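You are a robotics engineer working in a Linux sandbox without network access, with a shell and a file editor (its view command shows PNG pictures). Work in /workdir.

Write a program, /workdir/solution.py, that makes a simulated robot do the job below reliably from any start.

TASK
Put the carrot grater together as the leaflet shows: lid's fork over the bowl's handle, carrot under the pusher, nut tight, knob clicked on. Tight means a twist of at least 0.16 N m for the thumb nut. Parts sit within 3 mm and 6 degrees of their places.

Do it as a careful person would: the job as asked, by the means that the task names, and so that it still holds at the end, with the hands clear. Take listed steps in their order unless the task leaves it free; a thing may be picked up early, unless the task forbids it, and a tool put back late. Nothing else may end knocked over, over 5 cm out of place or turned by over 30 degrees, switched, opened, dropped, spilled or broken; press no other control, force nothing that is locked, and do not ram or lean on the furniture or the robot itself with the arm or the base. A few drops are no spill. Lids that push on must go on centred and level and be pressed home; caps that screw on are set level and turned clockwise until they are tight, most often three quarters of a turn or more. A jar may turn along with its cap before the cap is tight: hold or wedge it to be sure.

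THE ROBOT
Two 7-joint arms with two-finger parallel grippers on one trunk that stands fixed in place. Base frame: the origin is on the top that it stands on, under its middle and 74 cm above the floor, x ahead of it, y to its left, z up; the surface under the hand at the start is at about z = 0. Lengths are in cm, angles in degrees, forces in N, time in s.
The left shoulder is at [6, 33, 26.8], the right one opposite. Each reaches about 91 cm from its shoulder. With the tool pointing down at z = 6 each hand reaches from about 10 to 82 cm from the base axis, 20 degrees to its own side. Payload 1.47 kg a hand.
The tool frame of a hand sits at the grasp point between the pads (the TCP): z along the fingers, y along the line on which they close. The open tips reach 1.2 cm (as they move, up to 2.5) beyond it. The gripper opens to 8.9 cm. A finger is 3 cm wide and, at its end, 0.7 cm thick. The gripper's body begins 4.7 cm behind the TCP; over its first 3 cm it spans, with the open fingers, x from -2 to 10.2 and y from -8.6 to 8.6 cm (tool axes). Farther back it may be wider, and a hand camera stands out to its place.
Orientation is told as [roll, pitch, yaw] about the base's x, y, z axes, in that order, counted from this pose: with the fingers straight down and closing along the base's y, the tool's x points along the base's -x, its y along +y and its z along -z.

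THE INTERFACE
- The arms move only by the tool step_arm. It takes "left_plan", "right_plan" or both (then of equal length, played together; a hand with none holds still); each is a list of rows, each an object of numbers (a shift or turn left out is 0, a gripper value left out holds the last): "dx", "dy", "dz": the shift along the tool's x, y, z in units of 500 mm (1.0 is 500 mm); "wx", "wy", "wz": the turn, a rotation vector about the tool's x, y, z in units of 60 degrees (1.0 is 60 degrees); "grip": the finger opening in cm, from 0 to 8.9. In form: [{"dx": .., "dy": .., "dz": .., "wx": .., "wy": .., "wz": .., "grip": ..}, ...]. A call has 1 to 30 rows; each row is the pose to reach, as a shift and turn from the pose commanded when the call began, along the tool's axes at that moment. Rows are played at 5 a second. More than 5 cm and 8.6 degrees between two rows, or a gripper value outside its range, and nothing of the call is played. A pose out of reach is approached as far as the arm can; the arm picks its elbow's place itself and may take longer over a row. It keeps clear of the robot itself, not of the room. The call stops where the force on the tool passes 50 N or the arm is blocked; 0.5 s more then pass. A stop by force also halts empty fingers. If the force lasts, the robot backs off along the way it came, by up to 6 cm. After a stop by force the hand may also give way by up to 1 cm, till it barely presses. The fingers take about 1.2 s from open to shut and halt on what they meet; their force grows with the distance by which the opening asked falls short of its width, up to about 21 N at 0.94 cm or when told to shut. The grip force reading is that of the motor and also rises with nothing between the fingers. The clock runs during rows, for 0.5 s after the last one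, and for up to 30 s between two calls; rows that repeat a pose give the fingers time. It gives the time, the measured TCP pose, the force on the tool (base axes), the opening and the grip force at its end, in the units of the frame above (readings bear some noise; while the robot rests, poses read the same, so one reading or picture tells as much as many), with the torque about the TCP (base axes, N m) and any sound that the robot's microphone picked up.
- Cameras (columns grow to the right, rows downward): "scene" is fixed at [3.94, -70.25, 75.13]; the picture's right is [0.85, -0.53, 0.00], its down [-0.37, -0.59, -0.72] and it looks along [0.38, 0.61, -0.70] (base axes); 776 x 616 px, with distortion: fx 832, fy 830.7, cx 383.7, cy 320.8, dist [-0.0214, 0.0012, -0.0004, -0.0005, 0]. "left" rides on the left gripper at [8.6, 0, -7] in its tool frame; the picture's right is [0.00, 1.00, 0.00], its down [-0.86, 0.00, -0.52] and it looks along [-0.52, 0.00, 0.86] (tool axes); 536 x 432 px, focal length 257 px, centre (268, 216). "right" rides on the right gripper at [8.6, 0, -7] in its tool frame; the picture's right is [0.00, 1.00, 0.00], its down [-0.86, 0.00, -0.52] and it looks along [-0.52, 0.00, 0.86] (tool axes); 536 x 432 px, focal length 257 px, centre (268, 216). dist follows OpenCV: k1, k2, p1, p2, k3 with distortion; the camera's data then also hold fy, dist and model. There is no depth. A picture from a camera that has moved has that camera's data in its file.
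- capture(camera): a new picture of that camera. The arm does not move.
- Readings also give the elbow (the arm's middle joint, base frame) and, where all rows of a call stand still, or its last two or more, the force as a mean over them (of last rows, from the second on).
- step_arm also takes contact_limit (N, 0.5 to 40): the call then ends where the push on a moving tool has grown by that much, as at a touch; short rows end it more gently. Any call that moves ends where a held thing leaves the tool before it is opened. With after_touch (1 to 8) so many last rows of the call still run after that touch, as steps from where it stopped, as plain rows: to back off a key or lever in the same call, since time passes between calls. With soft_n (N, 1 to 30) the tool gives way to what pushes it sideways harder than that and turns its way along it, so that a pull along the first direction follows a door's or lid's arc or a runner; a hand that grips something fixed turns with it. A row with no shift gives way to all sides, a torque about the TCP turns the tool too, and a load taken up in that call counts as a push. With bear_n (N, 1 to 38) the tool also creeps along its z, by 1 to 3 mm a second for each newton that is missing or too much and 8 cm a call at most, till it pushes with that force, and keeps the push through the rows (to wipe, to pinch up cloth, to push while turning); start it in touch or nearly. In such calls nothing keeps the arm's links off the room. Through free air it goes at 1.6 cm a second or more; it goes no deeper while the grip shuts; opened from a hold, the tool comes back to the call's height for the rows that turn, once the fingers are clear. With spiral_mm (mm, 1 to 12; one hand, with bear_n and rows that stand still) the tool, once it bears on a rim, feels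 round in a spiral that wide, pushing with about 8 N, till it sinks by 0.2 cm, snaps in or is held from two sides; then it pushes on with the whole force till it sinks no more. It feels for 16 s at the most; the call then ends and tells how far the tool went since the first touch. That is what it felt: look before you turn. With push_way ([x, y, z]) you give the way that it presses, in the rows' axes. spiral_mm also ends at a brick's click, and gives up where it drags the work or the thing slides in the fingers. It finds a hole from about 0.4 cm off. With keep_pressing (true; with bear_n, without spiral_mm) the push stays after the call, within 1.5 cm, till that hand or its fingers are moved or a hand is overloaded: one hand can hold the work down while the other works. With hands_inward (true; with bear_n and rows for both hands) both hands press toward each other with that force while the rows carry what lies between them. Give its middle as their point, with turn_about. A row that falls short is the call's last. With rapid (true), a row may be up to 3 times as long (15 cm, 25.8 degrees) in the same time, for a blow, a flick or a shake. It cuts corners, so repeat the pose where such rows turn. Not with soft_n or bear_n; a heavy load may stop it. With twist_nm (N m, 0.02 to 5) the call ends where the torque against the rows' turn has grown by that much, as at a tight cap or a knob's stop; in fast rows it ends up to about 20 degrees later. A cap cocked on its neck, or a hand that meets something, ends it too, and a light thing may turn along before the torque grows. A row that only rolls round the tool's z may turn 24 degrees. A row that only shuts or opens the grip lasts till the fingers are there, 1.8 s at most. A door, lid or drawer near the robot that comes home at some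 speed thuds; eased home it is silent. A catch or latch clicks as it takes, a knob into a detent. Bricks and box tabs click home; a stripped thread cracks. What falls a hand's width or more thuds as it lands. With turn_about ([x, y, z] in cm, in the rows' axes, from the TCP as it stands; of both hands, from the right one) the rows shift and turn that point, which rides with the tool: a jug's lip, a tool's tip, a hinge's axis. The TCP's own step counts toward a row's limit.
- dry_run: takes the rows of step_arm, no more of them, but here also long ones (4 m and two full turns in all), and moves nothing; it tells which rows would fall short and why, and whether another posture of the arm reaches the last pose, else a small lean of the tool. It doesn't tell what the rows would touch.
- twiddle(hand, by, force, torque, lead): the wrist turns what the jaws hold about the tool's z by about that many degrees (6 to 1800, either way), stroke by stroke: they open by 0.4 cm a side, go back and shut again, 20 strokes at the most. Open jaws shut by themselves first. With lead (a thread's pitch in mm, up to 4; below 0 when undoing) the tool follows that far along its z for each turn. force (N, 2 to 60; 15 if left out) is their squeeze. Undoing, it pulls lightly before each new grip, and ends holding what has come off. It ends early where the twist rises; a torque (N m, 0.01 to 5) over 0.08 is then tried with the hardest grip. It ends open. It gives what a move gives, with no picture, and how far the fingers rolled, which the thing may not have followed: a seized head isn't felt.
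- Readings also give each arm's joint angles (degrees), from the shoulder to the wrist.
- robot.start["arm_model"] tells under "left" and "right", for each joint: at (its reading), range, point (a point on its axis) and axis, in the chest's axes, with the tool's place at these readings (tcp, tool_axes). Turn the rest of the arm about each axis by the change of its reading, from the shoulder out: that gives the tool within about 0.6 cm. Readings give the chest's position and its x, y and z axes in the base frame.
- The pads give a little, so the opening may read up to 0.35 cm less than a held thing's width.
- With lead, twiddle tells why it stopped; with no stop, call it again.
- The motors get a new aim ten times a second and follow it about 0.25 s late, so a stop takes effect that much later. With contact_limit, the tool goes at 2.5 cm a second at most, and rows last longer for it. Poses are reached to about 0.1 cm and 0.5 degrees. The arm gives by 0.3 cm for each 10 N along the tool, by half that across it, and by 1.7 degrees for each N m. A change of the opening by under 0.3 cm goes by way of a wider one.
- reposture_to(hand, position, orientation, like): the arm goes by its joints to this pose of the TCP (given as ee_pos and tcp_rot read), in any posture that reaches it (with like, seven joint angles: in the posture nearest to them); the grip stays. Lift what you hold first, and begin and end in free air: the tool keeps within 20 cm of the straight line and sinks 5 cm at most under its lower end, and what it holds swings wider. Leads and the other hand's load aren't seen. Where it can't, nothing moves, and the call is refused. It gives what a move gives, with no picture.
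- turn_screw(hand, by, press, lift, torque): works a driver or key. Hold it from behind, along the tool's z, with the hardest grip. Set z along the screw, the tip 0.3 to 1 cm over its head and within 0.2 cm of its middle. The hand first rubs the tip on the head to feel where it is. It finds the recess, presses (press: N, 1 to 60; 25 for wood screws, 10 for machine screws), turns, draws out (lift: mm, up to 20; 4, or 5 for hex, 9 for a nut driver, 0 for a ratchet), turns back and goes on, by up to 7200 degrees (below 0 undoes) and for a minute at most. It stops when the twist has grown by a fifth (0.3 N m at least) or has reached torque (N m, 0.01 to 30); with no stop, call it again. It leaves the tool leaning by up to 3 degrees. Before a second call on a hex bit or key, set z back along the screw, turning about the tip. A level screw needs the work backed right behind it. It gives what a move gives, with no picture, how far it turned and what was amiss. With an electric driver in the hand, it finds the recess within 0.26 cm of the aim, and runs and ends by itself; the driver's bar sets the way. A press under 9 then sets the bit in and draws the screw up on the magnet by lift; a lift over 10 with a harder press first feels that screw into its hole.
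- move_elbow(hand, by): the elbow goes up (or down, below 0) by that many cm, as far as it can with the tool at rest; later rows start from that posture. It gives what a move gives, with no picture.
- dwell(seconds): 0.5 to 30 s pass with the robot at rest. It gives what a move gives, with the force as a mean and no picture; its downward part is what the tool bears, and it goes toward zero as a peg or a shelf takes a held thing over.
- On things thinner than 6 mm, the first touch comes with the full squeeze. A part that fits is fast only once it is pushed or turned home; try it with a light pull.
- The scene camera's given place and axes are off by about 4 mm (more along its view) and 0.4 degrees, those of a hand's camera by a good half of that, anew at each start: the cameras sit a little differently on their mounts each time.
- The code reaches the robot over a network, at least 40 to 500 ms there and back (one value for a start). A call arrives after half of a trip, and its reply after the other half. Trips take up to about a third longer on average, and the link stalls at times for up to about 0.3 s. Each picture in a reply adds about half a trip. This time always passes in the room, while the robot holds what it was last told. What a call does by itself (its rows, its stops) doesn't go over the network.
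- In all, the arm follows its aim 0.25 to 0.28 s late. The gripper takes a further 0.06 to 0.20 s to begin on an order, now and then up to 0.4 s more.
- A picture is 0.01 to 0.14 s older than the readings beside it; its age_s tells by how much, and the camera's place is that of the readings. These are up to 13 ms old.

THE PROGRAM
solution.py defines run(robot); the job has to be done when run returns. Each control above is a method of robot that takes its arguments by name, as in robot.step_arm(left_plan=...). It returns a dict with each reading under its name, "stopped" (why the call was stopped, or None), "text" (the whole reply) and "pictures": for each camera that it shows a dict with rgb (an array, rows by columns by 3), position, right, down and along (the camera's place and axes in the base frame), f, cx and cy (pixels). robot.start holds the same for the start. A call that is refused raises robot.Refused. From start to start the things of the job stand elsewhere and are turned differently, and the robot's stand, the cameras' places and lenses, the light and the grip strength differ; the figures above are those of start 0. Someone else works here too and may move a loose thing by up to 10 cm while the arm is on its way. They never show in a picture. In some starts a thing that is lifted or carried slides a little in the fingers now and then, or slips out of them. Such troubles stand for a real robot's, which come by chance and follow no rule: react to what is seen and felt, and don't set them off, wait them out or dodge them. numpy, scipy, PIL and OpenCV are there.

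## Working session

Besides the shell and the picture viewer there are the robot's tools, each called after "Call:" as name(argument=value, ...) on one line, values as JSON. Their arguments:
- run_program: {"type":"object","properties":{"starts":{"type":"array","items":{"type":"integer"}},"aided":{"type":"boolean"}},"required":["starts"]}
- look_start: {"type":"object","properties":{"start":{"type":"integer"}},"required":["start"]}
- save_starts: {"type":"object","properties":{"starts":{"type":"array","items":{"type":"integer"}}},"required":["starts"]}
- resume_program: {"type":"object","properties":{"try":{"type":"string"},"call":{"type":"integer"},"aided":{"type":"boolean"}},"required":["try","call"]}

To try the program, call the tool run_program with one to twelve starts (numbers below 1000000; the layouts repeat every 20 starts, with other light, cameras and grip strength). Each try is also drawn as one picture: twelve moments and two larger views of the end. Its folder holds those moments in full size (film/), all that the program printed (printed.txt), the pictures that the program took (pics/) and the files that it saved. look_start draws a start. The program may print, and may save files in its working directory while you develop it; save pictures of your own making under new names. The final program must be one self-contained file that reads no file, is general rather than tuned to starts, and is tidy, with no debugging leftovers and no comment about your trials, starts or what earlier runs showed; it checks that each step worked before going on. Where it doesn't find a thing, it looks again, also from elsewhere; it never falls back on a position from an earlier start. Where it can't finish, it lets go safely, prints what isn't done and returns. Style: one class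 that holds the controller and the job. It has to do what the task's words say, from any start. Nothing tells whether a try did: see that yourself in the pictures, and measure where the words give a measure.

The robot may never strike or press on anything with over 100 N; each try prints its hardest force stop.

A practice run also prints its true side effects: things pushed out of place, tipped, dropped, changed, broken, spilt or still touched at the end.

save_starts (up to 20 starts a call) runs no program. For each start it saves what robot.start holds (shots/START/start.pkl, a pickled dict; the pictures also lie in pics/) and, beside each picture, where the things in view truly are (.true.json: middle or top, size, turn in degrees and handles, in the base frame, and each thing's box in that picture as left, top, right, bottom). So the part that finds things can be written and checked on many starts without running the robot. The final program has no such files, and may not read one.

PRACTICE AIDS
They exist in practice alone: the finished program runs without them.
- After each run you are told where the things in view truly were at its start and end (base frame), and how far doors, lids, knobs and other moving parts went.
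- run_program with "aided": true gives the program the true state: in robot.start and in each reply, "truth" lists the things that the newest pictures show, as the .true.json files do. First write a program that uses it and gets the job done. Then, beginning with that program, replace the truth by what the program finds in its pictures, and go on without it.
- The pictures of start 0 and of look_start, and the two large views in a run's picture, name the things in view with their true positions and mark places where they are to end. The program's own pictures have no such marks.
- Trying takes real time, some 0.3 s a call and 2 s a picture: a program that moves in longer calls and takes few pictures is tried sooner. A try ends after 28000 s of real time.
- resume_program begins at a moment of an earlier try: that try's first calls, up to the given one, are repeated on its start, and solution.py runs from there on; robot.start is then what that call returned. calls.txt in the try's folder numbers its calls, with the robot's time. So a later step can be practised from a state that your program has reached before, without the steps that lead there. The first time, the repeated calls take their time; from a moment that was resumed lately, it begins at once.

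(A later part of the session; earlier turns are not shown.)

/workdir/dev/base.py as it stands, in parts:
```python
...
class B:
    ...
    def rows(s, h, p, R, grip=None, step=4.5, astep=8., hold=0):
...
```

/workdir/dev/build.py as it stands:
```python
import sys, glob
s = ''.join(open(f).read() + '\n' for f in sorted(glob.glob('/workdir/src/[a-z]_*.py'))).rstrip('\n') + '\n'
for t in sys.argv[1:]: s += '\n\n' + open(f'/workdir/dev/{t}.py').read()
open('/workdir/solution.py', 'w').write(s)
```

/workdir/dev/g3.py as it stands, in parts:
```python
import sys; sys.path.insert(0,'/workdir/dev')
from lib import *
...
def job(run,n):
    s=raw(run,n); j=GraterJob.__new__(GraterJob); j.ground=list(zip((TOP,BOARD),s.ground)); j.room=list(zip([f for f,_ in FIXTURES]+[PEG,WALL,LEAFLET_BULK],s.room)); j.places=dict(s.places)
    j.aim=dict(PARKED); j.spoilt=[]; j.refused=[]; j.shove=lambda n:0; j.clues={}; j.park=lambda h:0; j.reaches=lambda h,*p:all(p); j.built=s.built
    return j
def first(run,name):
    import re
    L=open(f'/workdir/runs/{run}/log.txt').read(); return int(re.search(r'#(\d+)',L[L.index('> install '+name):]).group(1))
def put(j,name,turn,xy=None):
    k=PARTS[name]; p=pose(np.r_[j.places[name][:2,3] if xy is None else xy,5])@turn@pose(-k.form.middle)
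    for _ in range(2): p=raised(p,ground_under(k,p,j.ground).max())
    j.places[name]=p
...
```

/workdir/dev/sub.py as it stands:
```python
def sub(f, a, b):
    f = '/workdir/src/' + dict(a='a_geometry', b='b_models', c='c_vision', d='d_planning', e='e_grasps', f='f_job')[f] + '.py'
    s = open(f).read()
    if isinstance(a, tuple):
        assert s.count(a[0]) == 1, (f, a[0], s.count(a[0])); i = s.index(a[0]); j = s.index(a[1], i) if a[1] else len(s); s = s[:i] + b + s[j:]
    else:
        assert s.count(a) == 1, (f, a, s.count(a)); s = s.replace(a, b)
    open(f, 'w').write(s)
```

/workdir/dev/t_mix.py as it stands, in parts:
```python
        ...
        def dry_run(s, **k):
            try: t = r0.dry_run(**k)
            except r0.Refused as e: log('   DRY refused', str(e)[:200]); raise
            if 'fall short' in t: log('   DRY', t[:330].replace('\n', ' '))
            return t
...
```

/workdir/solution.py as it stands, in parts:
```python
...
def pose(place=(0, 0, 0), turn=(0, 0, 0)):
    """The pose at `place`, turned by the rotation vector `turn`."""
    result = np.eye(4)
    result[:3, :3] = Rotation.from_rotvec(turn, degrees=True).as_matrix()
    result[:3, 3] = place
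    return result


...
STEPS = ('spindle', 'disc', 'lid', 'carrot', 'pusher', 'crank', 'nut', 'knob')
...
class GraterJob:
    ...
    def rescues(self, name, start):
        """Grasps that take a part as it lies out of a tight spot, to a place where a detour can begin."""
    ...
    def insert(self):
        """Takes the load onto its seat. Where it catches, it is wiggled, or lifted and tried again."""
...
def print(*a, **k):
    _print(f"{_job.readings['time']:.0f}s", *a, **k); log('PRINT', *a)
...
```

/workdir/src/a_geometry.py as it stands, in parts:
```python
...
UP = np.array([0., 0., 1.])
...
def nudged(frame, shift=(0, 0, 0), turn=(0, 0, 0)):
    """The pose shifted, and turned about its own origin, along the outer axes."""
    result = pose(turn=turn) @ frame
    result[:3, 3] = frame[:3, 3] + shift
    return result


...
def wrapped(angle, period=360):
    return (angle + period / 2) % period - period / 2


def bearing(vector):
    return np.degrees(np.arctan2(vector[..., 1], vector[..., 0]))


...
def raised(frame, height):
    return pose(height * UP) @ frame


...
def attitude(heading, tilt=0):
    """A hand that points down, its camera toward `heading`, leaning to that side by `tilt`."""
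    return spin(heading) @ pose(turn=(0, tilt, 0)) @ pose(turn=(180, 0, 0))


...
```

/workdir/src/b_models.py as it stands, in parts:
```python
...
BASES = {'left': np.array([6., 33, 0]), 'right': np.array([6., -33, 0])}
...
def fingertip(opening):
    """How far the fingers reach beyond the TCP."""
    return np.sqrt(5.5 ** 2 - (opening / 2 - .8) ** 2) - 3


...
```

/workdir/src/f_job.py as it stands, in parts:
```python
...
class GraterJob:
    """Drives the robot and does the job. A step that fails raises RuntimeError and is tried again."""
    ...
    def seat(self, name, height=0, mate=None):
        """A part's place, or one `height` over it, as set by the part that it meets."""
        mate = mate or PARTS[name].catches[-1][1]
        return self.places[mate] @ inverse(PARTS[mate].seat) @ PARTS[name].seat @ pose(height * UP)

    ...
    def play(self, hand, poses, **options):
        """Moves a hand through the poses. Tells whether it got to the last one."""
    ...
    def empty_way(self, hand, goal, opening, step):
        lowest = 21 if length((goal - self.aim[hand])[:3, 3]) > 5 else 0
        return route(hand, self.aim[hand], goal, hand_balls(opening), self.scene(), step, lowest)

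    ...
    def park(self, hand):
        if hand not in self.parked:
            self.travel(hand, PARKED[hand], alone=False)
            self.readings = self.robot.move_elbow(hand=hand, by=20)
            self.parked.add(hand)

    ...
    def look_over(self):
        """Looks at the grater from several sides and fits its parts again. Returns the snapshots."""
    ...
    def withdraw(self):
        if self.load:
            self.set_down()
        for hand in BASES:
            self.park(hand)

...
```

```bash
cd /workdir; python3 dev/build.py; cp solution.py keep/v054.py; wc -l solution.py; awk 'length>120{print FILENAME":"FNR": "length}' solution.py; grep -c "^class " solution.py; grep -n "truth\|pickle\|open(" solution.py; python3 -c "import solution"; diff keep/v050.py solution.py | grep '^>'
```

```text
1839 solution.py
1
> def part(form, sign, period, leans=(), pinches=(), rough=(), seat=(0, 0, 0), key=None, catches=()):
>     rough: more pinches, which only serve to take it out of a tight spot.
>     return Record(form=form, sign=sign, period=period, leans={0: 0, **dict(leans)}, pinches=pinches, rough=rough,
> def waist(width, low, high, tips, origin=(0, 0, 0), turn=(0, 0, 0)):
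>     """A cylinder for the pads, which may end at one of the heights `tips`. It is upright unless turned."""
>     return Record(width=width, low=low, high=high, tips=tips, frame=pose(origin, turn))
>         sign=(GREEN, (CHUTE_X, 0, 3.5), 1.9), period=360,
>         pinches=(waist(3.74, 1.61, 5.45, (1.95,), (CHUTE_X, 0, 0)),), seat=(0, 0, 5.4), key=('bowl', 360),
>         pinches=(waist(2.38, 0, 1.49, (.25,)), waist(.67, 1.085, 2.57, (1.3,), (PIN_X, 0, 0)),
>                  waist(1.34, .16, 1.085, (.25, -.7), (5.5, 0, 0))),
>         rough=[waist(width, 1.2, 6.6, (1.7, 2.3), (0, 0, .62), (0, 90, 0)) for width in (.95, 1.4)],
>     frame = grip @ pinch.frame
>     axis = apply(frame, np.linspace(pinch.low, pinch.high, 20)[:, None] * UP)
>     return pose(middle, (0, np.degrees(np.arctan2(frame[0, 2], frame[2, 2])), 0))
>     straighten = about(pads[:3, 3], np.degrees(np.cross((grip @ pinch.frame)[:3, 2], pads[:3, 2])))
>     if kind.period == 360 and lean(place) > 45:
>         rolled = np.array([place @ about(kind.form.middle, roll * UP) for roll in np.arange(-45, 45, .5)])
>         place = rolled[clear_height(kind, rolled, kind.form.middle).argmin()]
>     blind = len(views) == 1 and kind.period == 360 and lying(guess)     # one view can't tell a lying arm's slope
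>     odds = 1.04 if far else np.inf if blind else 1.12
>     if tipped.support / odds > result.support and borne(kind, tipped.pose, views[-1].scene[1:]):
>     costs, options, done, axis = [], [], set(), start @ pinch.frame
>     for cost, hold in holds(pinch, lean(axis) > 45):
>         for turn, hand in product([upper_side(axis, hold)] if lying(axis) else range(0, 360, 15), BASES):
>             grasp = pinch.frame @ spin(turn) @ hold
>     def detours(self, name, start, spots):
>         """Grasps that take a part to one of so many free spots, from where it is easier to put in."""
>         kind, others = PARTS[name], self.scene(name)[len(self.ground):]
>         for places in islice(free_places(kind, rest, self.ground, others), spots):
>     def rescues(self, name, start):
>         """Grasps that take a part as it lies out of a tight spot, to a place where a detour can begin."""
>         kind, others = PARTS[name], self.scene(name)[len(self.ground):]
>         stance = min(stances(kind, rest_angle(kind, start)), key=partial(apart, start))
>         rest = rested(kind, nudged(stance, start[:3, 3]), self.ground)
>         places = chain(*islice(free_places(kind, rest, self.ground, others), 3))
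>         options = [islice(self.options(name, start, pinch, [place]), 1) for pinch, place in product(kind.rough, places)]
>         for grasp in sorted(chain(*options), key=attrgetter('pinch.width', 'cost')):
>             if any(self.detours(name, grasp.goal, 1)):
>                 yield grasp
> 
>         start = self.places[name]
>         first, later = tee(islice(self.options(name, start, PARTS[name].pinches[0]), 25))
>         easy = takewhile(lambda grasp: grasp.cost < EASY, first)
>         for grasp in chain(easy, self.detours(name, start, 8), later, self.rescues(name, start)):
>                 if lying(self.places[name]):
>                     self.lose(name, self.places[name])
```

```bash
cd /workdir; export OMP_NUM_THREADS=1 OPENBLAS_NUM_THREADS=1; timeout 100 python3 - <<'E'
import sys; sys.path.insert(0,'/workdir/dev')
from g3 import *
for n in STEPS:
    o=[]
    for t in (0,90,180):
        j=job('049_start1032',first('049_start1032','spindle')); put(j,n,pose(turn=(t,0,0)))
        o.append(any(j.rescues(n,j.places[n])))
    print(n,o)
E
cmp solution.py keep/v054.py
```

```text
spindle [False, False, False]
disc [False, False, False]
lid [False, False, False]
carrot [False, False, False]
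pusher [False, False, False]
crank [True, True, True]
nut [False, False, False]
knob [False, False, False]
```

Call:
run_program(starts=[3012,3013,3014,3015,3016,3017,3018,3019,3020,3021,3022,3023])

```text
start 3012: the program ran to its end; ended at 935 s after 393 calls; force stops 0; side effects: none; picture: runs/054_start3012/film.png
truly, at the start (base frame, cm): drive spindle middle [23.6, 6.1, 8.7], turned -100.0 degrees; grating disc middle [31.8, -38.0, 1.3], turned 23.0 degrees; grater lid middle [28.8, 26.1, 3.7], turned -128.0 degrees; carrot piece middle [51.4, -11.3, 2.9], turned -73.0 degrees; food pusher middle [24.7, -0.4, 3.2], turned 61.0 degrees; crank arm middle [12.9, -22.8, 1.3], turned -45.0 degrees; thumb nut middle [28.3, -19.9, 1.7], turned -91.0 degrees; crank knob middle [24.1, -25.0, 2.5], turned -129.0 degrees; grater bowl middle [39.2, -3.4, 4.3], turned -90.0 degrees; grater board middle [37.2, -2.0, 1.9], turned -90.0 degrees; leaflet middle [64.8, -3.3, 13.3], turned -91.0 degrees
truly, at the end (base frame, cm): drive spindle middle [39.2, -2.0, 9.5], turned -95.0 degrees; grating disc middle [39.2, -2.0, 6.6], turned -6.0 degrees; grater lid middle [39.2, -2.7, 9.1], turned -90.0 degrees; food pusher middle [39.2, 2.6, 12.1], turned 65.0 degrees; crank arm middle [39.2, -4.8, 15.9], turned -90.0 degrees; thumb nut middle [39.2, -2.0, 16.7], turned -154.0 degrees; crank knob middle [39.3, -7.8, 17.2], turned -68.0 degrees
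The grater is put together.

start 3013: the program ran to its end; ended at 849 s after 360 calls; force stops 0; side effects: none; picture: runs/054_start3013/film.png
truly, at the start (base frame, cm): drive spindle middle [50.7, 4.6, 8.7], turned -140.0 degrees; grating disc middle [43.2, -41.2, 1.8], turned -29.0 degrees; grater lid middle [24.0, 5.8, 3.7], turned -12.0 degrees; carrot piece middle [30.6, -52.1, 1.3], turned -2.0 degrees; food pusher middle [58.1, 9.6, 2.2], turned -176.0 degrees; crank arm middle [23.4, -32.4, 2.3], turned -49.0 degrees; thumb nut middle [26.4, -8.1, 1.7], turned -156.0 degrees; crank knob middle [24.5, -46.9, 2.5], turned -64.0 degrees; grater bowl middle [39.2, -18.4, 4.3], turned -90.0 degrees; grater board middle [37.2, -17.0, 1.9], turned -90.0 degrees; leaflet middle [65.0, -19.6, 13.3], turned -90.0 degrees
truly, at the end (base frame, cm): drive spindle middle [39.2, -17.0, 9.5], turned -178.0 degrees; grating disc middle [39.2, -17.1, 6.6], turned 5.0 degrees; grater lid middle [39.2, -17.7, 9.1], turned -91.0 degrees; food pusher middle [39.4, -12.4, 12.1], turned 93.0 degrees; crank arm middle [39.3, -19.8, 15.8], turned -88.0 degrees; thumb nut middle [39.2, -17.0, 17.3], turned -153.0 degrees; crank knob middle [24.5, -46.9, 2.5], turned -64.0 degrees
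Trouble: the pusher slipped out of the fingers.
Trouble: the left hand found no way.
Trouble: the left hand found no way.
Trouble: the left hand found no way.
Not done: tighten the nut, put the knob in, point the crank along the handle.

start 3014: the program ran to its end; ended at 981 s after 477 calls; force stops 0; side effects: none; picture: runs/054_start3014/film.png
truly, at the start (base frame, cm): drive spindle middle [55.6, 38.3, 7.7], turned 167.0 degrees; grating disc middle [42.0, -25.9, 1.5], turned 48.0 degrees; grater lid middle [28.2, 34.0, 3.7], turned 132.0 degrees; carrot piece middle [17.4, 2.7, 1.3], turned 93.0 degrees; food pusher middle [47.6, 21.4, 3.2], turned 104.0 degrees; crank arm middle [24.1, -12.7, 2.3], turned -17.0 degrees; thumb nut middle [27.9, -19.5, 1.7], turned 106.0 degrees; crank knob middle [17.6, -7.3, 1.5], turned 149.0 degrees; leaflet middle [64.9, 8.3, 13.3], turned -90.0 degrees; grater bowl middle [39.2, 6.6, 4.3], turned -90.0 degrees; grater board middle [37.2, 8.0, 1.9], turned -90.0 degrees; leaflet middle [63.6, -1.0, 81.3], turned -90.0 degrees
truly, at the end (base frame, cm): drive spindle middle [39.2, 8.0, 9.5], turned 174.0 degrees; grating disc middle [39.2, 8.0, 6.6], turned 82.0 degrees; grater lid middle [39.2, 7.3, 9.1], turned -90.0 degrees; food pusher middle [39.1, 12.6, 12.1], turned 96.0 degrees; crank arm middle [39.2, 5.2, 15.9], turned -91.0 degrees; thumb nut middle [39.2, 8.0, 16.7], turned 28.0 degrees; crank knob middle [39.1, 2.2, 17.2], turned 112.0 degrees
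Trouble: the disc is not between the fingers.
Trouble: the carrot slipped out of the fingers.
Trouble: the nut slipped out of the fingers.
The grater is put together.

start 3015: the program ran to its end; ended at 859 s after 408 calls; force stops 0; side effects: none; picture: runs/054_start3015/film.png
truly, at the start (base frame, cm): drive spindle middle [52.2, 27.5, 8.7], turned 177.0 degrees; grating disc middle [43.8, -28.1, 1.8], turned -3.0 degrees; grater lid middle [35.5, 21.0, 3.7], turned -99.0 degrees; carrot piece middle [22.7, -4.5, 2.9], turned -166.0 degrees; food pusher middle [49.5, 17.6, 3.2], turned -175.0 degrees; crank arm middle [22.9, -27.7, 2.3], turned -80.0 degrees; thumb nut middle [27.8, 3.7, 1.7], turned 92.0 degrees; crank knob middle [19.7, -18.1, 1.5], turned -171.0 degrees; grater bowl middle [39.2, -3.4, 4.3], turned -90.0 degrees; leaflet middle [65.0, -3.4, 13.3], turned -90.0 degrees; grater board middle [37.2, -2.0, 1.9], turned -90.0 degrees; door lever middle [77.2, 76.1, 28.1], turned to -0.0 degrees (shut 0.0, open 40.0)
truly, at the end (base frame, cm): drive spindle middle [39.2, -2.1, 9.5], turned 85.0 degrees; grating disc middle [39.2, -2.0, 6.6], turned -2.0 degrees; grater lid middle [39.2, -2.7, 9.1], turned -90.0 degrees; food pusher middle [39.2, 2.6, 12.1], turned 120.0 degrees; crank arm middle [39.2, -4.8, 15.9], turned -90.0 degrees; thumb nut middle [39.2, -2.0, 16.7], turned -147.0 degrees; crank knob middle [39.2, -7.8, 17.2], turned -62.0 degrees
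truly, parts that move: door lever turns from 0 (shut) to 40 (open) degrees: -0 at the start, -0 to -0 on the way, -0 at the end
The grater is put together.

start 3016: the program ran to its end; ended at 1034 s after 439 calls; force stops 0; side effects: none; picture: runs/054_start3016/film.png
truly, at the start (base frame, cm): drive spindle middle [35.7, 41.5, 1.3], turned -140.0 degrees; grating disc middle [40.8, -21.7, 1.8], turned 89.0 degrees; grater lid middle [30.1, 16.3, 3.7], turned 3.0 degrees; carrot piece middle [20.2, -31.3, 2.9], turned 116.0 degrees; food pusher middle [53.0, 24.9, 2.2], turned -80.0 degrees; crank arm middle [36.7, -39.8, 1.3], turned -108.0 degrees; thumb nut middle [26.4, -29.7, 1.7], turned -67.0 degrees; crank knob middle [24.1, -36.3, 1.5], turned -77.0 degrees; leaflet middle [59.2, -2.0, 13.3], turned -90.0 degrees; grater bowl middle [34.2, -3.4, 4.3], turned -90.0 degrees; grater board middle [32.2, -2.0, 1.9], turned -90.0 degrees
truly, at the end (base frame, cm): drive spindle middle [34.2, -2.1, 9.5], turned -96.0 degrees; grating disc middle [34.2, -2.1, 6.6], turned 88.0 degrees; grater lid middle [34.2, -2.7, 9.1], turned -90.0 degrees; food pusher middle [34.1, 2.6, 12.1], turned -125.0 degrees; crank arm middle [34.2, -4.8, 15.9], turned -90.0 degrees; thumb nut middle [34.2, -2.1, 16.7], turned 161.0 degrees; crank knob middle [34.2, -7.9, 17.2], turned -88.0 degrees
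The grater is put together.

start 3017: the program ran to its end; ended at 931 s after 419 calls; force stops 0; side effects: none; picture: runs/054_start3017/film.png
truly, at the start (base frame, cm): drive spindle middle [54.9, 23.7, 7.7], turned -32.0 degrees; grating disc middle [38.9, -36.8, 1.4], turned 8.0 degrees; grater lid middle [28.7, 25.8, 3.7], turned 33.0 degrees; carrot piece middle [25.2, -8.5, 2.9], turned -48.0 degrees; food pusher middle [46.7, 21.7, 3.2], turned -122.0 degrees; crank arm middle [22.7, 1.6, 2.3], turned 24.0 degrees; thumb nut middle [28.1, -32.1, 1.7], turned 163.0 degrees; crank knob middle [14.8, -18.8, 1.5], turned -49.0 degrees; grater bowl middle [39.2, -3.4, 4.3], turned -90.0 degrees; grater board middle [37.2, -2.0, 1.9], turned -90.0 degrees; leaflet middle [64.2, -2.0, 13.3], turned -90.0 degrees
truly, at the end (base frame, cm): drive spindle middle [39.2, -2.0, 9.5], turned -95.0 degrees; grating disc middle [39.2, -2.0, 6.6], turned -2.0 degrees; grater lid middle [39.2, -2.7, 9.1], turned -90.0 degrees; food pusher middle [39.2, 2.6, 12.1], turned 155.0 degrees; crank arm middle [39.3, -4.8, 15.9], turned -89.0 degrees; thumb nut middle [39.2, -2.0, 16.7], turned 76.0 degrees; crank knob middle [39.3, -7.8, 17.2], turned 177.0 degrees
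Trouble: the disc is not where it was.
The grater is put together.

start 3018: the program ran to its end; ended at 1144 s after 585 calls; force stops 0; side effects: none; picture: runs/054_start3018/film.png
truly, at the start (base frame, cm): drive spindle middle [47.9, 15.2, 8.7], turned -135.0 degrees; grating disc middle [31.1, -31.2, 1.4], turned -85.0 degrees; grater lid middle [35.0, 22.1, 3.7], turned -89.0 degrees; carrot piece middle [51.2, 1.7, 2.9], turned 118.0 degrees; food pusher middle [48.2, 38.0, 1.7], turned -4.0 degrees; crank arm middle [14.8, -7.0, 1.3], turned 149.0 degrees; thumb nut middle [12.0, -19.1, 0.7], turned 63.0 degrees; crank knob middle [19.6, 1.9, 1.5], turned 93.0 degrees; leaflet middle [64.2, 3.0, 13.3], turned -90.0 degrees; grater bowl middle [39.2, 1.6, 4.3], turned -90.0 degrees; grater board middle [37.2, 3.0, 1.9], turned -90.0 degrees; leaflet middle [63.6, -6.0, 81.3], turned -90.0 degrees
truly, at the end (base frame, cm): drive spindle middle [39.2, 2.9, 9.5], turned 173.0 degrees; grating disc middle [39.2, 2.9, 6.6], turned 177.0 degrees; grater lid middle [39.2, 2.3, 9.1], turned -91.0 degrees; food pusher middle [39.2, 7.6, 12.1], turned 156.0 degrees; crank arm middle [39.1, 0.2, 15.9], turned -91.0 degrees; thumb nut middle [39.2, 2.9, 16.7], turned -153.0 degrees; crank knob middle [39.1, -2.9, 17.2], turned 68.0 degrees
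Trouble: the knob did not go in.
Trouble: the knob did not go in.
The grater is put together.

start 3019: the program ran to its end; ended at 1094 s after 483 calls; force stops 0; side effects: none; picture: runs/054_start3019/film.png
truly, at the start (base frame, cm): drive spindle middle [64.7, 23.9, 1.3], turned 47.0 degrees; grating disc middle [38.9, -38.7, 1.7], turned 104.0 degrees; grater lid middle [35.8, 12.2, 3.7], turned -91.0 degrees; carrot piece middle [21.6, -35.4, 2.9], turned 20.0 degrees; food pusher middle [45.8, 27.9, 1.7], turned -143.0 degrees; crank arm middle [27.4, -12.8, 2.3], turned -93.0 degrees; thumb nut middle [23.1, -10.9, 1.7], turned 87.0 degrees; crank knob middle [19.5, -17.0, 1.5], turned -88.0 degrees; grater bowl middle [39.2, -8.4, 4.3], turned -90.0 degrees; grater board middle [37.2, -7.0, 1.9], turned -90.0 degrees; leaflet middle [64.3, -1.6, 13.3], turned -90.0 degrees
truly, at the end (base frame, cm): drive spindle middle [39.2, -7.1, 9.5], turned 174.0 degrees; grating disc middle [39.3, -7.1, 6.6], turned -4.0 degrees; grater lid middle [39.3, -7.7, 9.1], turned -90.0 degrees; food pusher middle [39.2, -2.4, 12.1], turned 75.0 degrees; crank arm middle [39.2, -9.8, 15.9], turned -91.0 degrees; thumb nut middle [39.2, -7.1, 16.7], turned 28.0 degrees; crank knob middle [39.2, -12.9, 17.2], turned -117.0 degrees
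truly, parts that move: door lever turns from 0 (shut) to 40 (open) degrees: -0 at the start, -0 to -0 on the way, -0 at the end
Trouble: the spindle slipped out of the fingers.
The grater is put together.

start 3020: the program ran to its end; ended at 989 s after 429 calls; force stops 0; side effects: none; picture: runs/054_start3020/film.png
truly, at the start (base frame, cm): drive spindle middle [52.2, 33.5, 8.7], turned 103.0 degrees; grating disc middle [41.7, -26.9, 1.8], turned -39.0 degrees; grater lid middle [25.4, 27.6, 3.7], turned 84.0 degrees; carrot piece middle [17.2, -26.6, 1.3], turned 88.0 degrees; food pusher middle [24.1, 3.8, 3.2], turned -155.0 degrees; crank arm middle [22.9, -9.0, 2.3], turned 55.0 degrees; thumb nut middle [50.5, -2.7, 1.7], turned 158.0 degrees; crank knob middle [25.2, -30.8, 1.5], turned 59.0 degrees; leaflet middle [64.2, 3.0, 13.3], turned -90.0 degrees; grater bowl middle [39.2, 1.6, 4.3], turned -90.0 degrees; grater board middle [37.2, 3.0, 1.9], turned -90.0 degrees
truly, at the end (base frame, cm): drive spindle middle [39.2, 2.9, 9.5], turned 84.0 degrees; grating disc middle [39.3, 2.9, 6.6], turned -7.0 degrees; grater lid middle [39.3, 2.3, 9.1], turned -90.0 degrees; food pusher middle [39.2, 7.6, 12.1], turned -167.0 degrees; crank arm middle [39.2, 0.2, 15.9], turned -91.0 degrees; thumb nut middle [39.2, 2.9, 16.7], turned 44.0 degrees; crank knob middle [39.2, -2.9, 17.2], turned 19.0 degrees
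Trouble: the carrot is not where it was.
The grater is put together.

start 3021: the program ran to its end; ended at 887 s after 417 calls; force stops 0; side effects: none; picture: runs/054_start3021/film.png
truly, at the start (base frame, cm): drive spindle middle [51.2, 11.0, 8.7], turned 2.0 degrees; grating disc middle [36.5, -30.0, 1.5], turned 78.0 degrees; grater lid middle [38.5, 33.3, 3.7], turned -26.0 degrees; carrot piece middle [23.0, -5.3, 2.9], turned 38.0 degrees; food pusher middle [55.4, 35.5, 2.2], turned -99.0 degrees; crank arm middle [23.3, -13.1, 2.3], turned -100.0 degrees; thumb nut middle [17.2, -22.7, 0.7], turned -166.0 degrees; crank knob middle [28.3, -6.0, 2.5], turned -113.0 degrees; leaflet middle [64.9, 1.8, 13.3], turned -90.0 degrees; grater bowl middle [39.2, 1.6, 4.3], turned -90.0 degrees; grater board middle [37.2, 3.0, 1.9], turned -90.0 degrees
truly, at the end (base frame, cm): drive spindle middle [39.2, 3.0, 9.5], turned -96.0 degrees; grating disc middle [39.2, 3.0, 6.6], turned -93.0 degrees; grater lid middle [39.2, 2.3, 9.1], turned -91.0 degrees; food pusher middle [39.2, 7.6, 12.1], turned -173.0 degrees; crank arm middle [39.2, 0.2, 15.9], turned -91.0 degrees; thumb nut middle [39.2, 3.0, 16.7], turned -16.0 degrees; crank knob middle [39.1, -2.8, 17.2], turned -143.0 degrees
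Trouble: the crank slipped out of the fingers.
The grater is put together.

start 3022: the program ran to its end; ended at 1022 s after 408 calls; force stops 0; side effects: none; picture: runs/054_start3022/film.png
truly, at the start (base frame, cm): drive spindle middle [57.3, 16.3, 7.7], turned 97.0 degrees; grating disc middle [35.1, -36.3, 1.8], turned -56.0 degrees; grater lid middle [25.7, 13.1, 3.7], turned -63.0 degrees; carrot piece middle [16.2, -32.2, 1.9], turned 121.0 degrees; food pusher middle [48.5, 18.9, 3.2], turned -99.0 degrees; crank arm middle [25.1, -13.5, 2.3], turned -134.0 degrees; thumb nut middle [18.4, -18.4, 0.7], turned 43.0 degrees; crank knob middle [21.9, -40.8, 2.5], turned -85.0 degrees; grater bowl middle [39.2, -13.4, 4.3], turned -90.0 degrees; grater board middle [37.2, -12.0, 1.9], turned -90.0 degrees; leaflet middle [64.2, -12.0, 13.3], turned -90.0 degrees
truly, at the end (base frame, cm): drive spindle middle [39.2, -12.0, 9.5], turned -7.0 degrees; grating disc middle [39.2, -12.0, 6.6], turned 87.0 degrees; grater lid middle [39.2, -12.7, 9.1], turned -90.0 degrees; food pusher middle [39.2, -7.4, 12.1], turned -97.0 degrees; crank arm middle [39.2, -14.8, 15.9], turned -91.0 degrees; thumb nut middle [39.2, -12.0, 16.7], turned 28.0 degrees; crank knob middle [39.1, -17.8, 17.2], turned -76.0 degrees
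The grater is put together.

start 3023: the program ran to its end; ended at 1042 s after 499 calls; force stops 0; side effects: none; picture: runs/054_start3023/film.png
truly, at the start (base frame, cm): drive spindle middle [51.4, 31.1, 7.7], turned -13.0 degrees; grating disc middle [44.2, -30.2, 1.8], turned -18.0 degrees; grater lid middle [29.2, 21.6, 3.7], turned -107.0 degrees; carrot piece middle [17.4, -30.2, 1.3], turned 100.0 degrees; food pusher middle [55.6, 24.6, 2.2], turned -179.0 degrees; crank arm middle [15.3, -12.0, 1.3], turned -23.0 degrees; thumb nut middle [33.8, -17.8, 1.7], turned 154.0 degrees; crank knob middle [24.4, -35.3, 1.5], turned -168.0 degrees; grater bowl middle [39.2, -3.4, 4.3], turned -90.0 degrees; grater board middle [37.2, -2.0, 1.9], turned -90.0 degrees; leaflet middle [64.2, -2.0, 13.3], turned -90.0 degrees
truly, at the end (base frame, cm): drive spindle middle [39.2, -2.0, 9.5], turned -95.0 degrees; grating disc middle [39.2, -2.0, 6.6], turned -92.0 degrees; grater lid middle [39.2, -2.7, 9.1], turned -91.0 degrees; food pusher middle [39.2, 2.6, 12.1], turned 108.0 degrees; crank arm middle [39.2, -4.8, 15.9], turned -90.0 degrees; thumb nut middle [39.2, -2.0, 16.7], turned 72.0 degrees; crank knob middle [39.3, -7.8, 17.2], turned 130.0 degrees
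Trouble: the disc slipped out of the fingers.
Trouble: the disc slipped out of the fingers.
Trouble: the carrot is still hard to reach.
Trouble: the knob is not between the fingers.
The grater is put together.
```

```bash
cd /workdir; tail -75 runs/054_start3013/calls.txt | paste - - - - - ; ls runs/054_start3013/pics | tail -30 | paste -s; grep -h -A3 "> screw" runs/0[34]*start*{13,33,53,73,93}/log.txt 2>/dev/null | cut -c1-200 | head -20
```

```text
286 700.0 s capture	287 703.2 s step_arm	288 703.3 s dry_run	289 708.1 s step_arm	290 711.2 s step_arm
291 712.2 s step_arm	292 713.7 s step_arm	293 717.5 s step_arm	294 718.5 s move_elbow	295 719.7 s step_arm
296 720.6 s move_elbow	297 721.9 s step_arm	298 722.9 s move_elbow	299 724.1 s step_arm	300 724.9 s step_arm
301 727.8 s step_arm	302 729.0 s move_elbow	303 730.1 s step_arm	304 731.7 s step_arm	305 736.8 s step_arm
306 738.6 s step_arm	307 738.7 s capture	308 743.0 s step_arm	309 743.1 s capture	310 747.5 s step_arm
311 747.6 s capture	312 750.7 s step_arm	313 750.8 s dry_run	314 757.5 s step_arm	315 762.1 s step_arm
316 765.2 s step_arm	317 766.2 s step_arm	318 767.6 s step_arm	319 768.9 s step_arm	320 772.7 s step_arm
321 773.7 s move_elbow	322 774.9 s step_arm	323 775.9 s move_elbow	324 777.1 s step_arm	325 778.1 s move_elbow
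326 779.3 s step_arm	327 780.1 s step_arm	328 783.2 s step_arm	329 784.5 s move_elbow	330 785.7 s step_arm
331 787.3 s step_arm	332 792.4 s step_arm	333 794.2 s step_arm	334 794.3 s capture	335 798.7 s step_arm
336 798.8 s capture	337 803.1 s step_arm	338 803.2 s capture	339 806.1 s step_arm	340 806.3 s dry_run
341 812.9 s step_arm	342 817.6 s step_arm	343 820.4 s step_arm	344 821.6 s step_arm	345 823.1 s step_arm
346 824.3 s step_arm	347 828.2 s step_arm	348 829.1 s move_elbow	349 830.4 s step_arm	350 831.3 s move_elbow
351 832.6 s step_arm	352 833.5 s move_elbow	353 834.8 s step_arm	354 835.6 s step_arm	355 838.5 s step_arm
356 839.8 s move_elbow	357 840.8 s step_arm	358 842.6 s step_arm	359 848.1 s step_arm	360 849.3 s move_elbow
301_right.json	301_right.png	303_right.json	303_right.png	308_right.json	308_right.png	312_right.json	312_right.png	315_right.json	315_right.png	318_right.json	318_right.png	325_right.json	325_right.png	328_right.json	328_right.png	330_right.json	330_right.png	352_right.json	352_right.png	354_right.json	354_right.png	356_right.json	356_right.png	380_right.json	380_right.png	382_right.json	382_right.png	384_right.json	384_right.png
 688.4  > screw 
 704.3   set_grip left 0 = None 2.56 F 27.9
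 714.7   set_grip left 0 = None 2.57 F 27.0
 725.1   set_grip left 0 = None 2.56 F 27.8
--
 691.0  > screw 
 706.6   set_grip left 0 = None 2.54 F 27.6
 716.6   set_grip left 0 = None 2.55 F 28.3
 728.4   set_grip left 0 = None 2.57 F 27.9
```

View /workdir/runs/054_start3013/film.png

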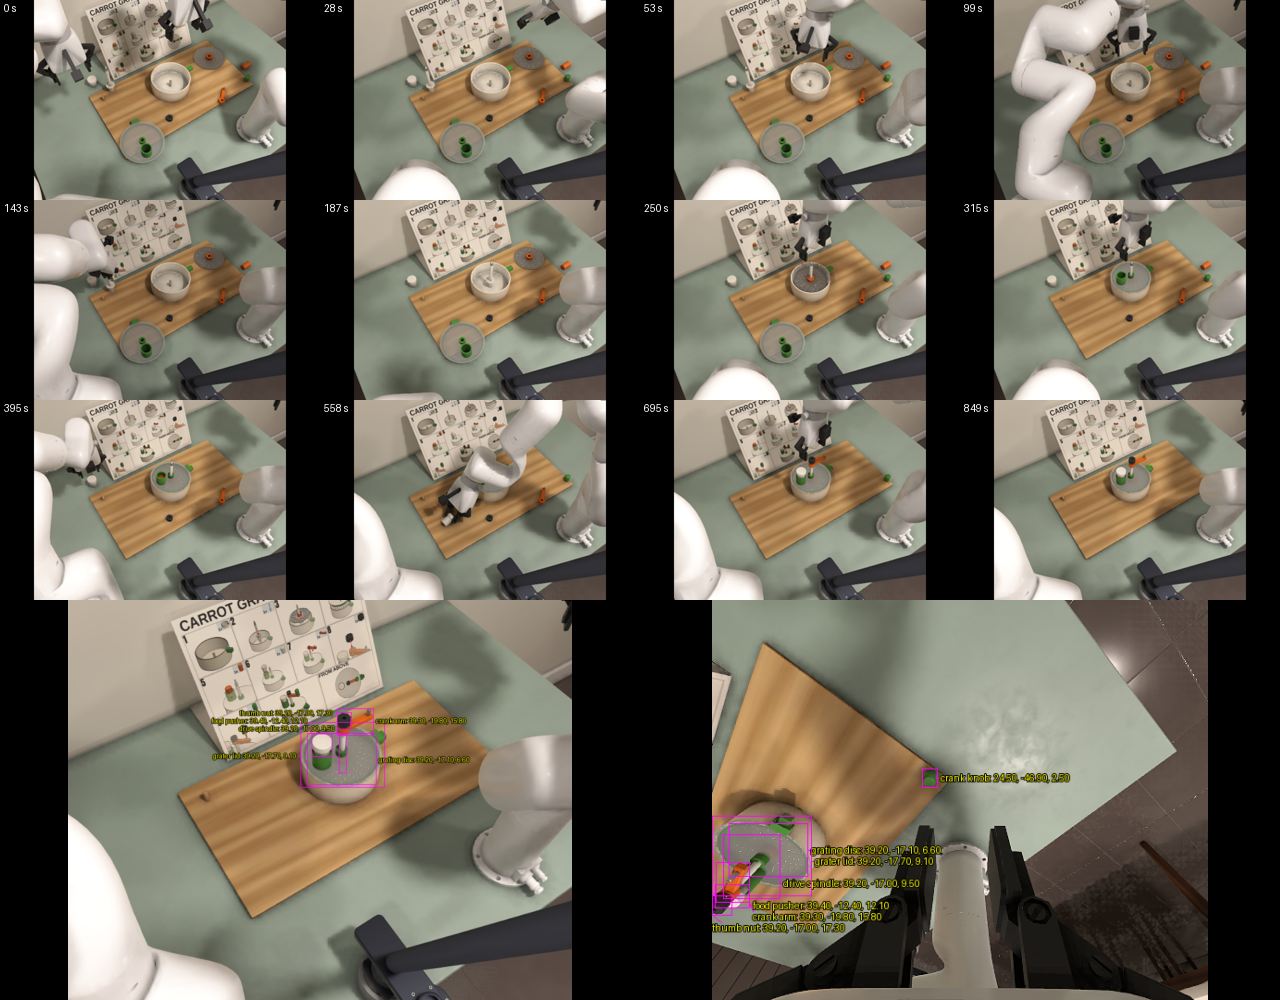

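```bash
cd /workdir; cat > dev/t_why.py <<'E'
def run(robot):
    j = GraterJob(robot)
    def tell(s): print(s, j.readings['stopped'], j.readings['left_ee_pos'], j.readings['left_joint angles'], j.readings['left_elbow'])
    tell('start'); print('right', j.readings['right_ee_pos'], j.readings['right_elbow'])
    j.places['bowl'] = pose((39.2, -17, 1), (0, 0, -90)); j.places['spindle'] = j.seat('spindle')
    axis = j.seat('nut')[:3, 3]
    goal = raised(pose(axis + (fingertip(2.5) - .1) * UP) @ attitude(min(90, bearing(axis - BASES['left']) + 140)), 4)
    poses = j.empty_way('left', goal, 4, 3)
    print(len(poses), robot.dry_run(left_plan=rows(j.aim['left'], poses[::-2][::-1]))[:700])
    for _ in range(2):
        poses = j.empty_way('left', goal, 4, 3)
        print(j.play('left', poses)); tell('play'); print(j.readings['text'][:300])
        j.readings = robot.move_elbow(hand='left', by=20); tell('elbow')
E
python3 dev/build.py t_why
```

```text
(no output)
```

Call:
resume_program(try="054_start3013", call=292)

```text
start 3013: the program crashed; ended at 714 s after 1 calls; force stops 0; side effects: gr crank is still touched; picture: runs/055_start3013/film.png
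truly, at the start (base frame, cm): drive spindle middle [50.7, 4.6, 8.7], turned -140.0 degrees; grating disc middle [43.2, -41.2, 1.8], turned -29.0 degrees; grater lid middle [24.0, 5.8, 3.7], turned -12.0 degrees; carrot piece middle [30.6, -52.1, 1.3], turned -2.0 degrees; food pusher middle [58.1, 9.6, 2.2], turned -176.0 degrees; crank arm middle [23.4, -32.4, 2.3], turned -49.0 degrees; thumb nut middle [26.4, -8.1, 1.7], turned -156.0 degrees; crank knob middle [24.5, -46.9, 2.5], turned -64.0 degrees; grater bowl middle [39.2, -18.4, 4.3], turned -90.0 degrees; grater board middle [37.2, -17.0, 1.9], turned -90.0 degrees; leaflet middle [65.0, -19.6, 13.3], turned -90.0 degrees
truly, at the end (base frame, cm): drive spindle middle [39.2, -17.0, 9.5], turned -176.0 degrees; grating disc middle [39.2, -17.1, 6.6], turned 6.0 degrees; grater lid middle [39.2, -17.7, 9.1], turned -91.0 degrees; food pusher middle [39.3, -12.4, 12.1], turned 94.0 degrees; crank arm middle [39.2, -19.8, 15.8], turned -89.0 degrees; thumb nut middle [39.2, -17.0, 17.3], turned -152.0 degrees; crank knob middle [24.5, -46.9, 2.5], turned -64.0 degrees; grater bowl middle [39.2, -18.4, 4.3], turned -90.0 degrees; grater board middle [37.2, -17.0, 1.9], turned -90.0 degrees; leaflet middle [65.0, -19.6, 13.3], turned -90.0 degrees
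start None [26.57, 57.41, 32.04] [38.8, 16.3, -104.1, 104.4, -164.0, -80.0, 161.5] [14.7, 32.61, 55.21]
right [39.12, -24.25, 16.08] [8.8, -34.99, 56.39]
Traceback (most recent call last):
  File "solution.py", line 1850, in run
    print(len(poses), robot.dry_run(left_plan=rows(j.aim['left'], poses[::-2][::-1]))[:700])
                      ~~~~~~~~~~~~~~~~~~~~~~~~~~~~~~~~~~~~~~~~~~~~~~~~~~~~~~~~~~~~~~~^^^^^^
KeyError: slice(None, 700, None)
```

```bash
cd /workdir; cp keep/v054.py solution.py
```

```text
(no output)
```

```bash
cd /workdir; rm -rf keep/src_v054; cp -r src keep/src_v054; cat > /tmp/ed.py <<'E'
import sys; sys.path.insert(0,'/workdir/dev')
from sub import sub
sub('f','''    def make_room(self, hand):
''','''    def right_wrist(self, hand):
        """Turns a parked arm's wrist back if it has flipped over, which leaves it little room to turn."""
        joints = np.array(self.readings[hand + '_joint angles'])
        if joints[5] < 0:
            like = wrapped(joints * (1, 1, 1, 1, 1, -1, 1) + (0, 0, 0, 0, 180, 0, 180))
            with suppress(self.robot.Refused):
                self.readings = self.robot.reposture_to(hand=hand, position=self.readings[hand + '_ee_pos'],
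                                                        orientation=self.readings[hand + '_tcp_rot'],
                                                        like=like.tolist())

    def make_room(self, hand):
'''.replace('right_wrist','unflip'))
sub('f','''        if self.touched:
            self.look_over()
        self.touched = True
''','''        if self.touched:
            self.look_over()
            self.withdraw()
            self.unflip('left')
        self.touched = True
''')
E
python3 /tmp/ed.py; cat > dev/t_why.py <<'E'
def run(robot):
    j = GraterJob(robot)
    def tell(s): print(s, j.readings['stopped'], j.readings['left_ee_pos'], j.readings['left_joint angles'], j.readings['left_elbow'])
    j.places['bowl'] = pose((39.2, -17, 1), (0, 0, -90)); j.places['spindle'] = j.seat('spindle')
    axis = j.seat('nut')[:3, 3]
    goal = raised(pose(axis + (fingertip(2.5) - .1) * UP) @ attitude(min(90, bearing(axis - BASES['left']) + 140)), 4)
    print(j.play('left', j.empty_way('left', goal, 4, 3))); tell('play'); print(j.readings['text'][:200])
    j.park('left'); tell('park'); j.unflip('left'); tell('unflip')
    print(j.play('left', j.empty_way('left', goal, 4, 3))); tell('play')
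    print(j.play('left', [nudged(goal, turn=-a * UP) for a in range(15, 136, 15)])); tell('stroke')
E
python3 dev/build.py t_why
```

```text
(no output)
```

Call:
resume_program(try="054_start3013", call=292)

```text
start 3013: the program ran to its end; ended at 741 s after 7 calls; force stops 0; side effects: gr crank is still touched; picture: runs/056_start3013/film.png
truly, at the start (base frame, cm): drive spindle middle [50.7, 4.6, 8.7], turned -140.0 degrees; grating disc middle [43.2, -41.2, 1.8], turned -29.0 degrees; grater lid middle [24.0, 5.8, 3.7], turned -12.0 degrees; carrot piece middle [30.6, -52.1, 1.3], turned -2.0 degrees; food pusher middle [58.1, 9.6, 2.2], turned -176.0 degrees; crank arm middle [23.4, -32.4, 2.3], turned -49.0 degrees; thumb nut middle [26.4, -8.1, 1.7], turned -156.0 degrees; crank knob middle [24.5, -46.9, 2.5], turned -64.0 degrees; grater bowl middle [39.2, -18.4, 4.3], turned -90.0 degrees; grater board middle [37.2, -17.0, 1.9], turned -90.0 degrees; leaflet middle [65.0, -19.6, 13.3], turned -90.0 degrees
truly, at the end (base frame, cm): drive spindle middle [39.2, -17.0, 9.5], turned -177.0 degrees; grating disc middle [39.2, -17.1, 6.6], turned 5.0 degrees; grater lid middle [39.2, -17.7, 9.1], turned -91.0 degrees; food pusher middle [39.4, -12.4, 12.1], turned 93.0 degrees; crank arm middle [39.2, -19.8, 15.8], turned -89.0 degrees; thumb nut middle [39.2, -17.0, 17.3], turned -153.0 degrees; crank knob middle [24.5, -46.9, 2.5], turned -64.0 degrees; grater bowl middle [39.2, -18.4, 4.3], turned -90.0 degrees; grater board middle [37.2, -17.0, 1.9], turned -90.0 degrees; leaflet middle [65.0, -19.6, 13.3], turned -90.0 degrees
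truly, parts that move: door lever turns from 0 (shut) to 40 (open) degrees: -0 at the start, -0 to -0 on the way, -0 at the end
False
play None [44.0, 45.96, 29.1] [34.0, 50.8, -99.0, 93.4, -129.8, -94.7, 175.3] [27.13, 24.81, 46.15]
time: 717.7
left_ee_pos: [44.0, 45.96, 29.1]
left_tcp_rot: [0.1, 0.2, -120.3]
left_wrist_force: [-0.3, 0.0, -0.3]
left_torque: [0.02, -0.03, 0.03]
left_grip_width: 3.94
left_gripper_force: 0.1
left_jo
park None [26.59, 57.3, 32.1] [46.9, 10.3, -106.3, 104.2, -169.9, -78.7, 168.8] [12.41, 33.65, 56.28]
unflip None [26.6, 57.33, 32.13] [65.0, 49.6, -137.6, 128.2, 30.8, 92.2, -32.4] [17.47, 16.41, 48.86]
True
play None [39.57, -17.04, 22.96] [101.3, 75.0, -105.0, 75.8, 78.3, 108.0, 105.3] [5.82, 4.78, 35.46]
True
stroke None [39.59, -17.05, 22.98] [102.8, 69.5, -98.6, 76.5, 71.7, 102.6, -28.4] [5.21, 5.4, 38.0]
```

```bash
cd /workdir; cp keep/v054.py solution.py
```

```text
(no output)
```

```bash
cd /workdir && cmp solution.py keep/v054.py && echo same && python3 -m py_compile solution.py && echo compiles && wc -l solution.py && grep -nE "^class |^def |open\(|truth|pickle|imwrite|\.save\(" solution.py
```

```text
same
compiles
1839 solution.py
23:def pose(place=(0, 0, 0), turn=(0, 0, 0)):
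31:def spin(angle):
35:def inverse(frame):
39:def apply(frame, points):
43:def nudged(frame, shift=(0, 0, 0), turn=(0, 0, 0)):
50:def change(start, end):
56:def length(vector):
60:def apart(start, end):
65:def wrapped(angle, period=360):
69:def bearing(vector):
73:def lean(frame):
78:def lying(frame):
82:def yaw(frame):
87:def upright(frame):
91:def raised(frame, height):
95:def about(point, turn):
100:def attitude(heading, tilt=0):
109:def edge_line(start, end, normal, other):
115:def outside(*gaps):
121:def lathe(colour, profile, x=0.):
171:def rod(colour, radius, low, high, bore=0., x=0.):
175:def prism(colour, corners, low, high):
205:def block(colour, xs, ys, zs):
209:def square(colour, half, low, high):
213:def shape(*solids, marks=()):
223:def cast(scene, eye, rays):
237:def gap(centres, radii, scene):
252:def part(form, sign, period, leans=(), pinches=(), rough=(), seat=(0, 0, 0), key=None, catches=()):
267:def waist(width, low, high, tips, origin=(0, 0, 0), turn=(0, 0, 0)):
343:def fingertip(opening):
348:def fingers(opening):
358:def beads(start, end, radius):
364:def hand_balls(opening, slack=0.):
381:def load_balls(form, place):
405:def hues(rgb):
411:def table_tint(views):
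421:def likeness(rgb, tint):
441:def altered(view, **changes):
445:def tinted(view, tint):
450:def project(view, points):
455:def sight(view, pixels):
460:def in_picture(view, pixels, margin):
465:def outline(view, form, place):
486:def find_edges(view, edges, reach):
506:def edge_equations(view, edges, found, place, blur):
523:def fit(form, guess, views, spread, reach=6, pads=None):
554:def best(fits):
558:def pad_frame(pinch, grip):
566:def squeezed(pinch, grip):
573:def fit_held(form, pinch, grip, views, odds):
589:def staged(view, scene):
598:def screened(view, colour):
606:def match(kind, places, views, blank=0):
631:def patches(view, colour, radius):
645:def orientations(kind, leans):
655:def in_bowl(kind, bowl, views):
665:def clear_height(kind, turned, spot):
670:def stances(kind, angle):
677:def candidates(kind, views, groups):
689:def guesses(kind, views, batches):
702:def best_views(form, place, views, count):
713:def twins(kind, place, views):
725:def upended(kind, place):
729:def either_end(kind, place):
734:def ground_under(kind, place, scene):
743:def grounded(kind, place, view):
749:def tilted(kind, place, angle):
755:def rest_angle(kind, place):
760:def rested(kind, place, scene):
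769:def borne(kind, place, scene):
775:def rating(kind, result, views):
780:def settle(kind, guess, views):
799:def find(kind, views, fallen=False, bowl=None):
817:def polar(hand, tool):
824:def from_polar(hand, values):
830:def swing(hand, start, end, step):
840:def line(start, end, step):
847:def overhead(tool, level):
854:def arch(hand, start, end, level, reach, step):
864:def nearest(poses, tool):
872:def descent(start, end, catches):
881:def rows(start, poses):
887:def clearance(hand, tools, balls, scene):
900:def route(hand, start, end, balls, scene, step, lowest):
912:def strain(hand, tools):
932:def viewpoint(spot, distance, heading, tilt):
945:def holds(pinch, toppled):
961:def tip_height(pinch, grip):
967:def slant(tools):
973:def grasps(kind, pinch, start, goals, ground, others, reluctance, fits):
1018:def alike(grasp, other):
1022:def free_places(kind, place, ground, others):
1041:def shoves(kind, place, ground, others):
1081:class GraterJob:
1838:def run(robot):
```

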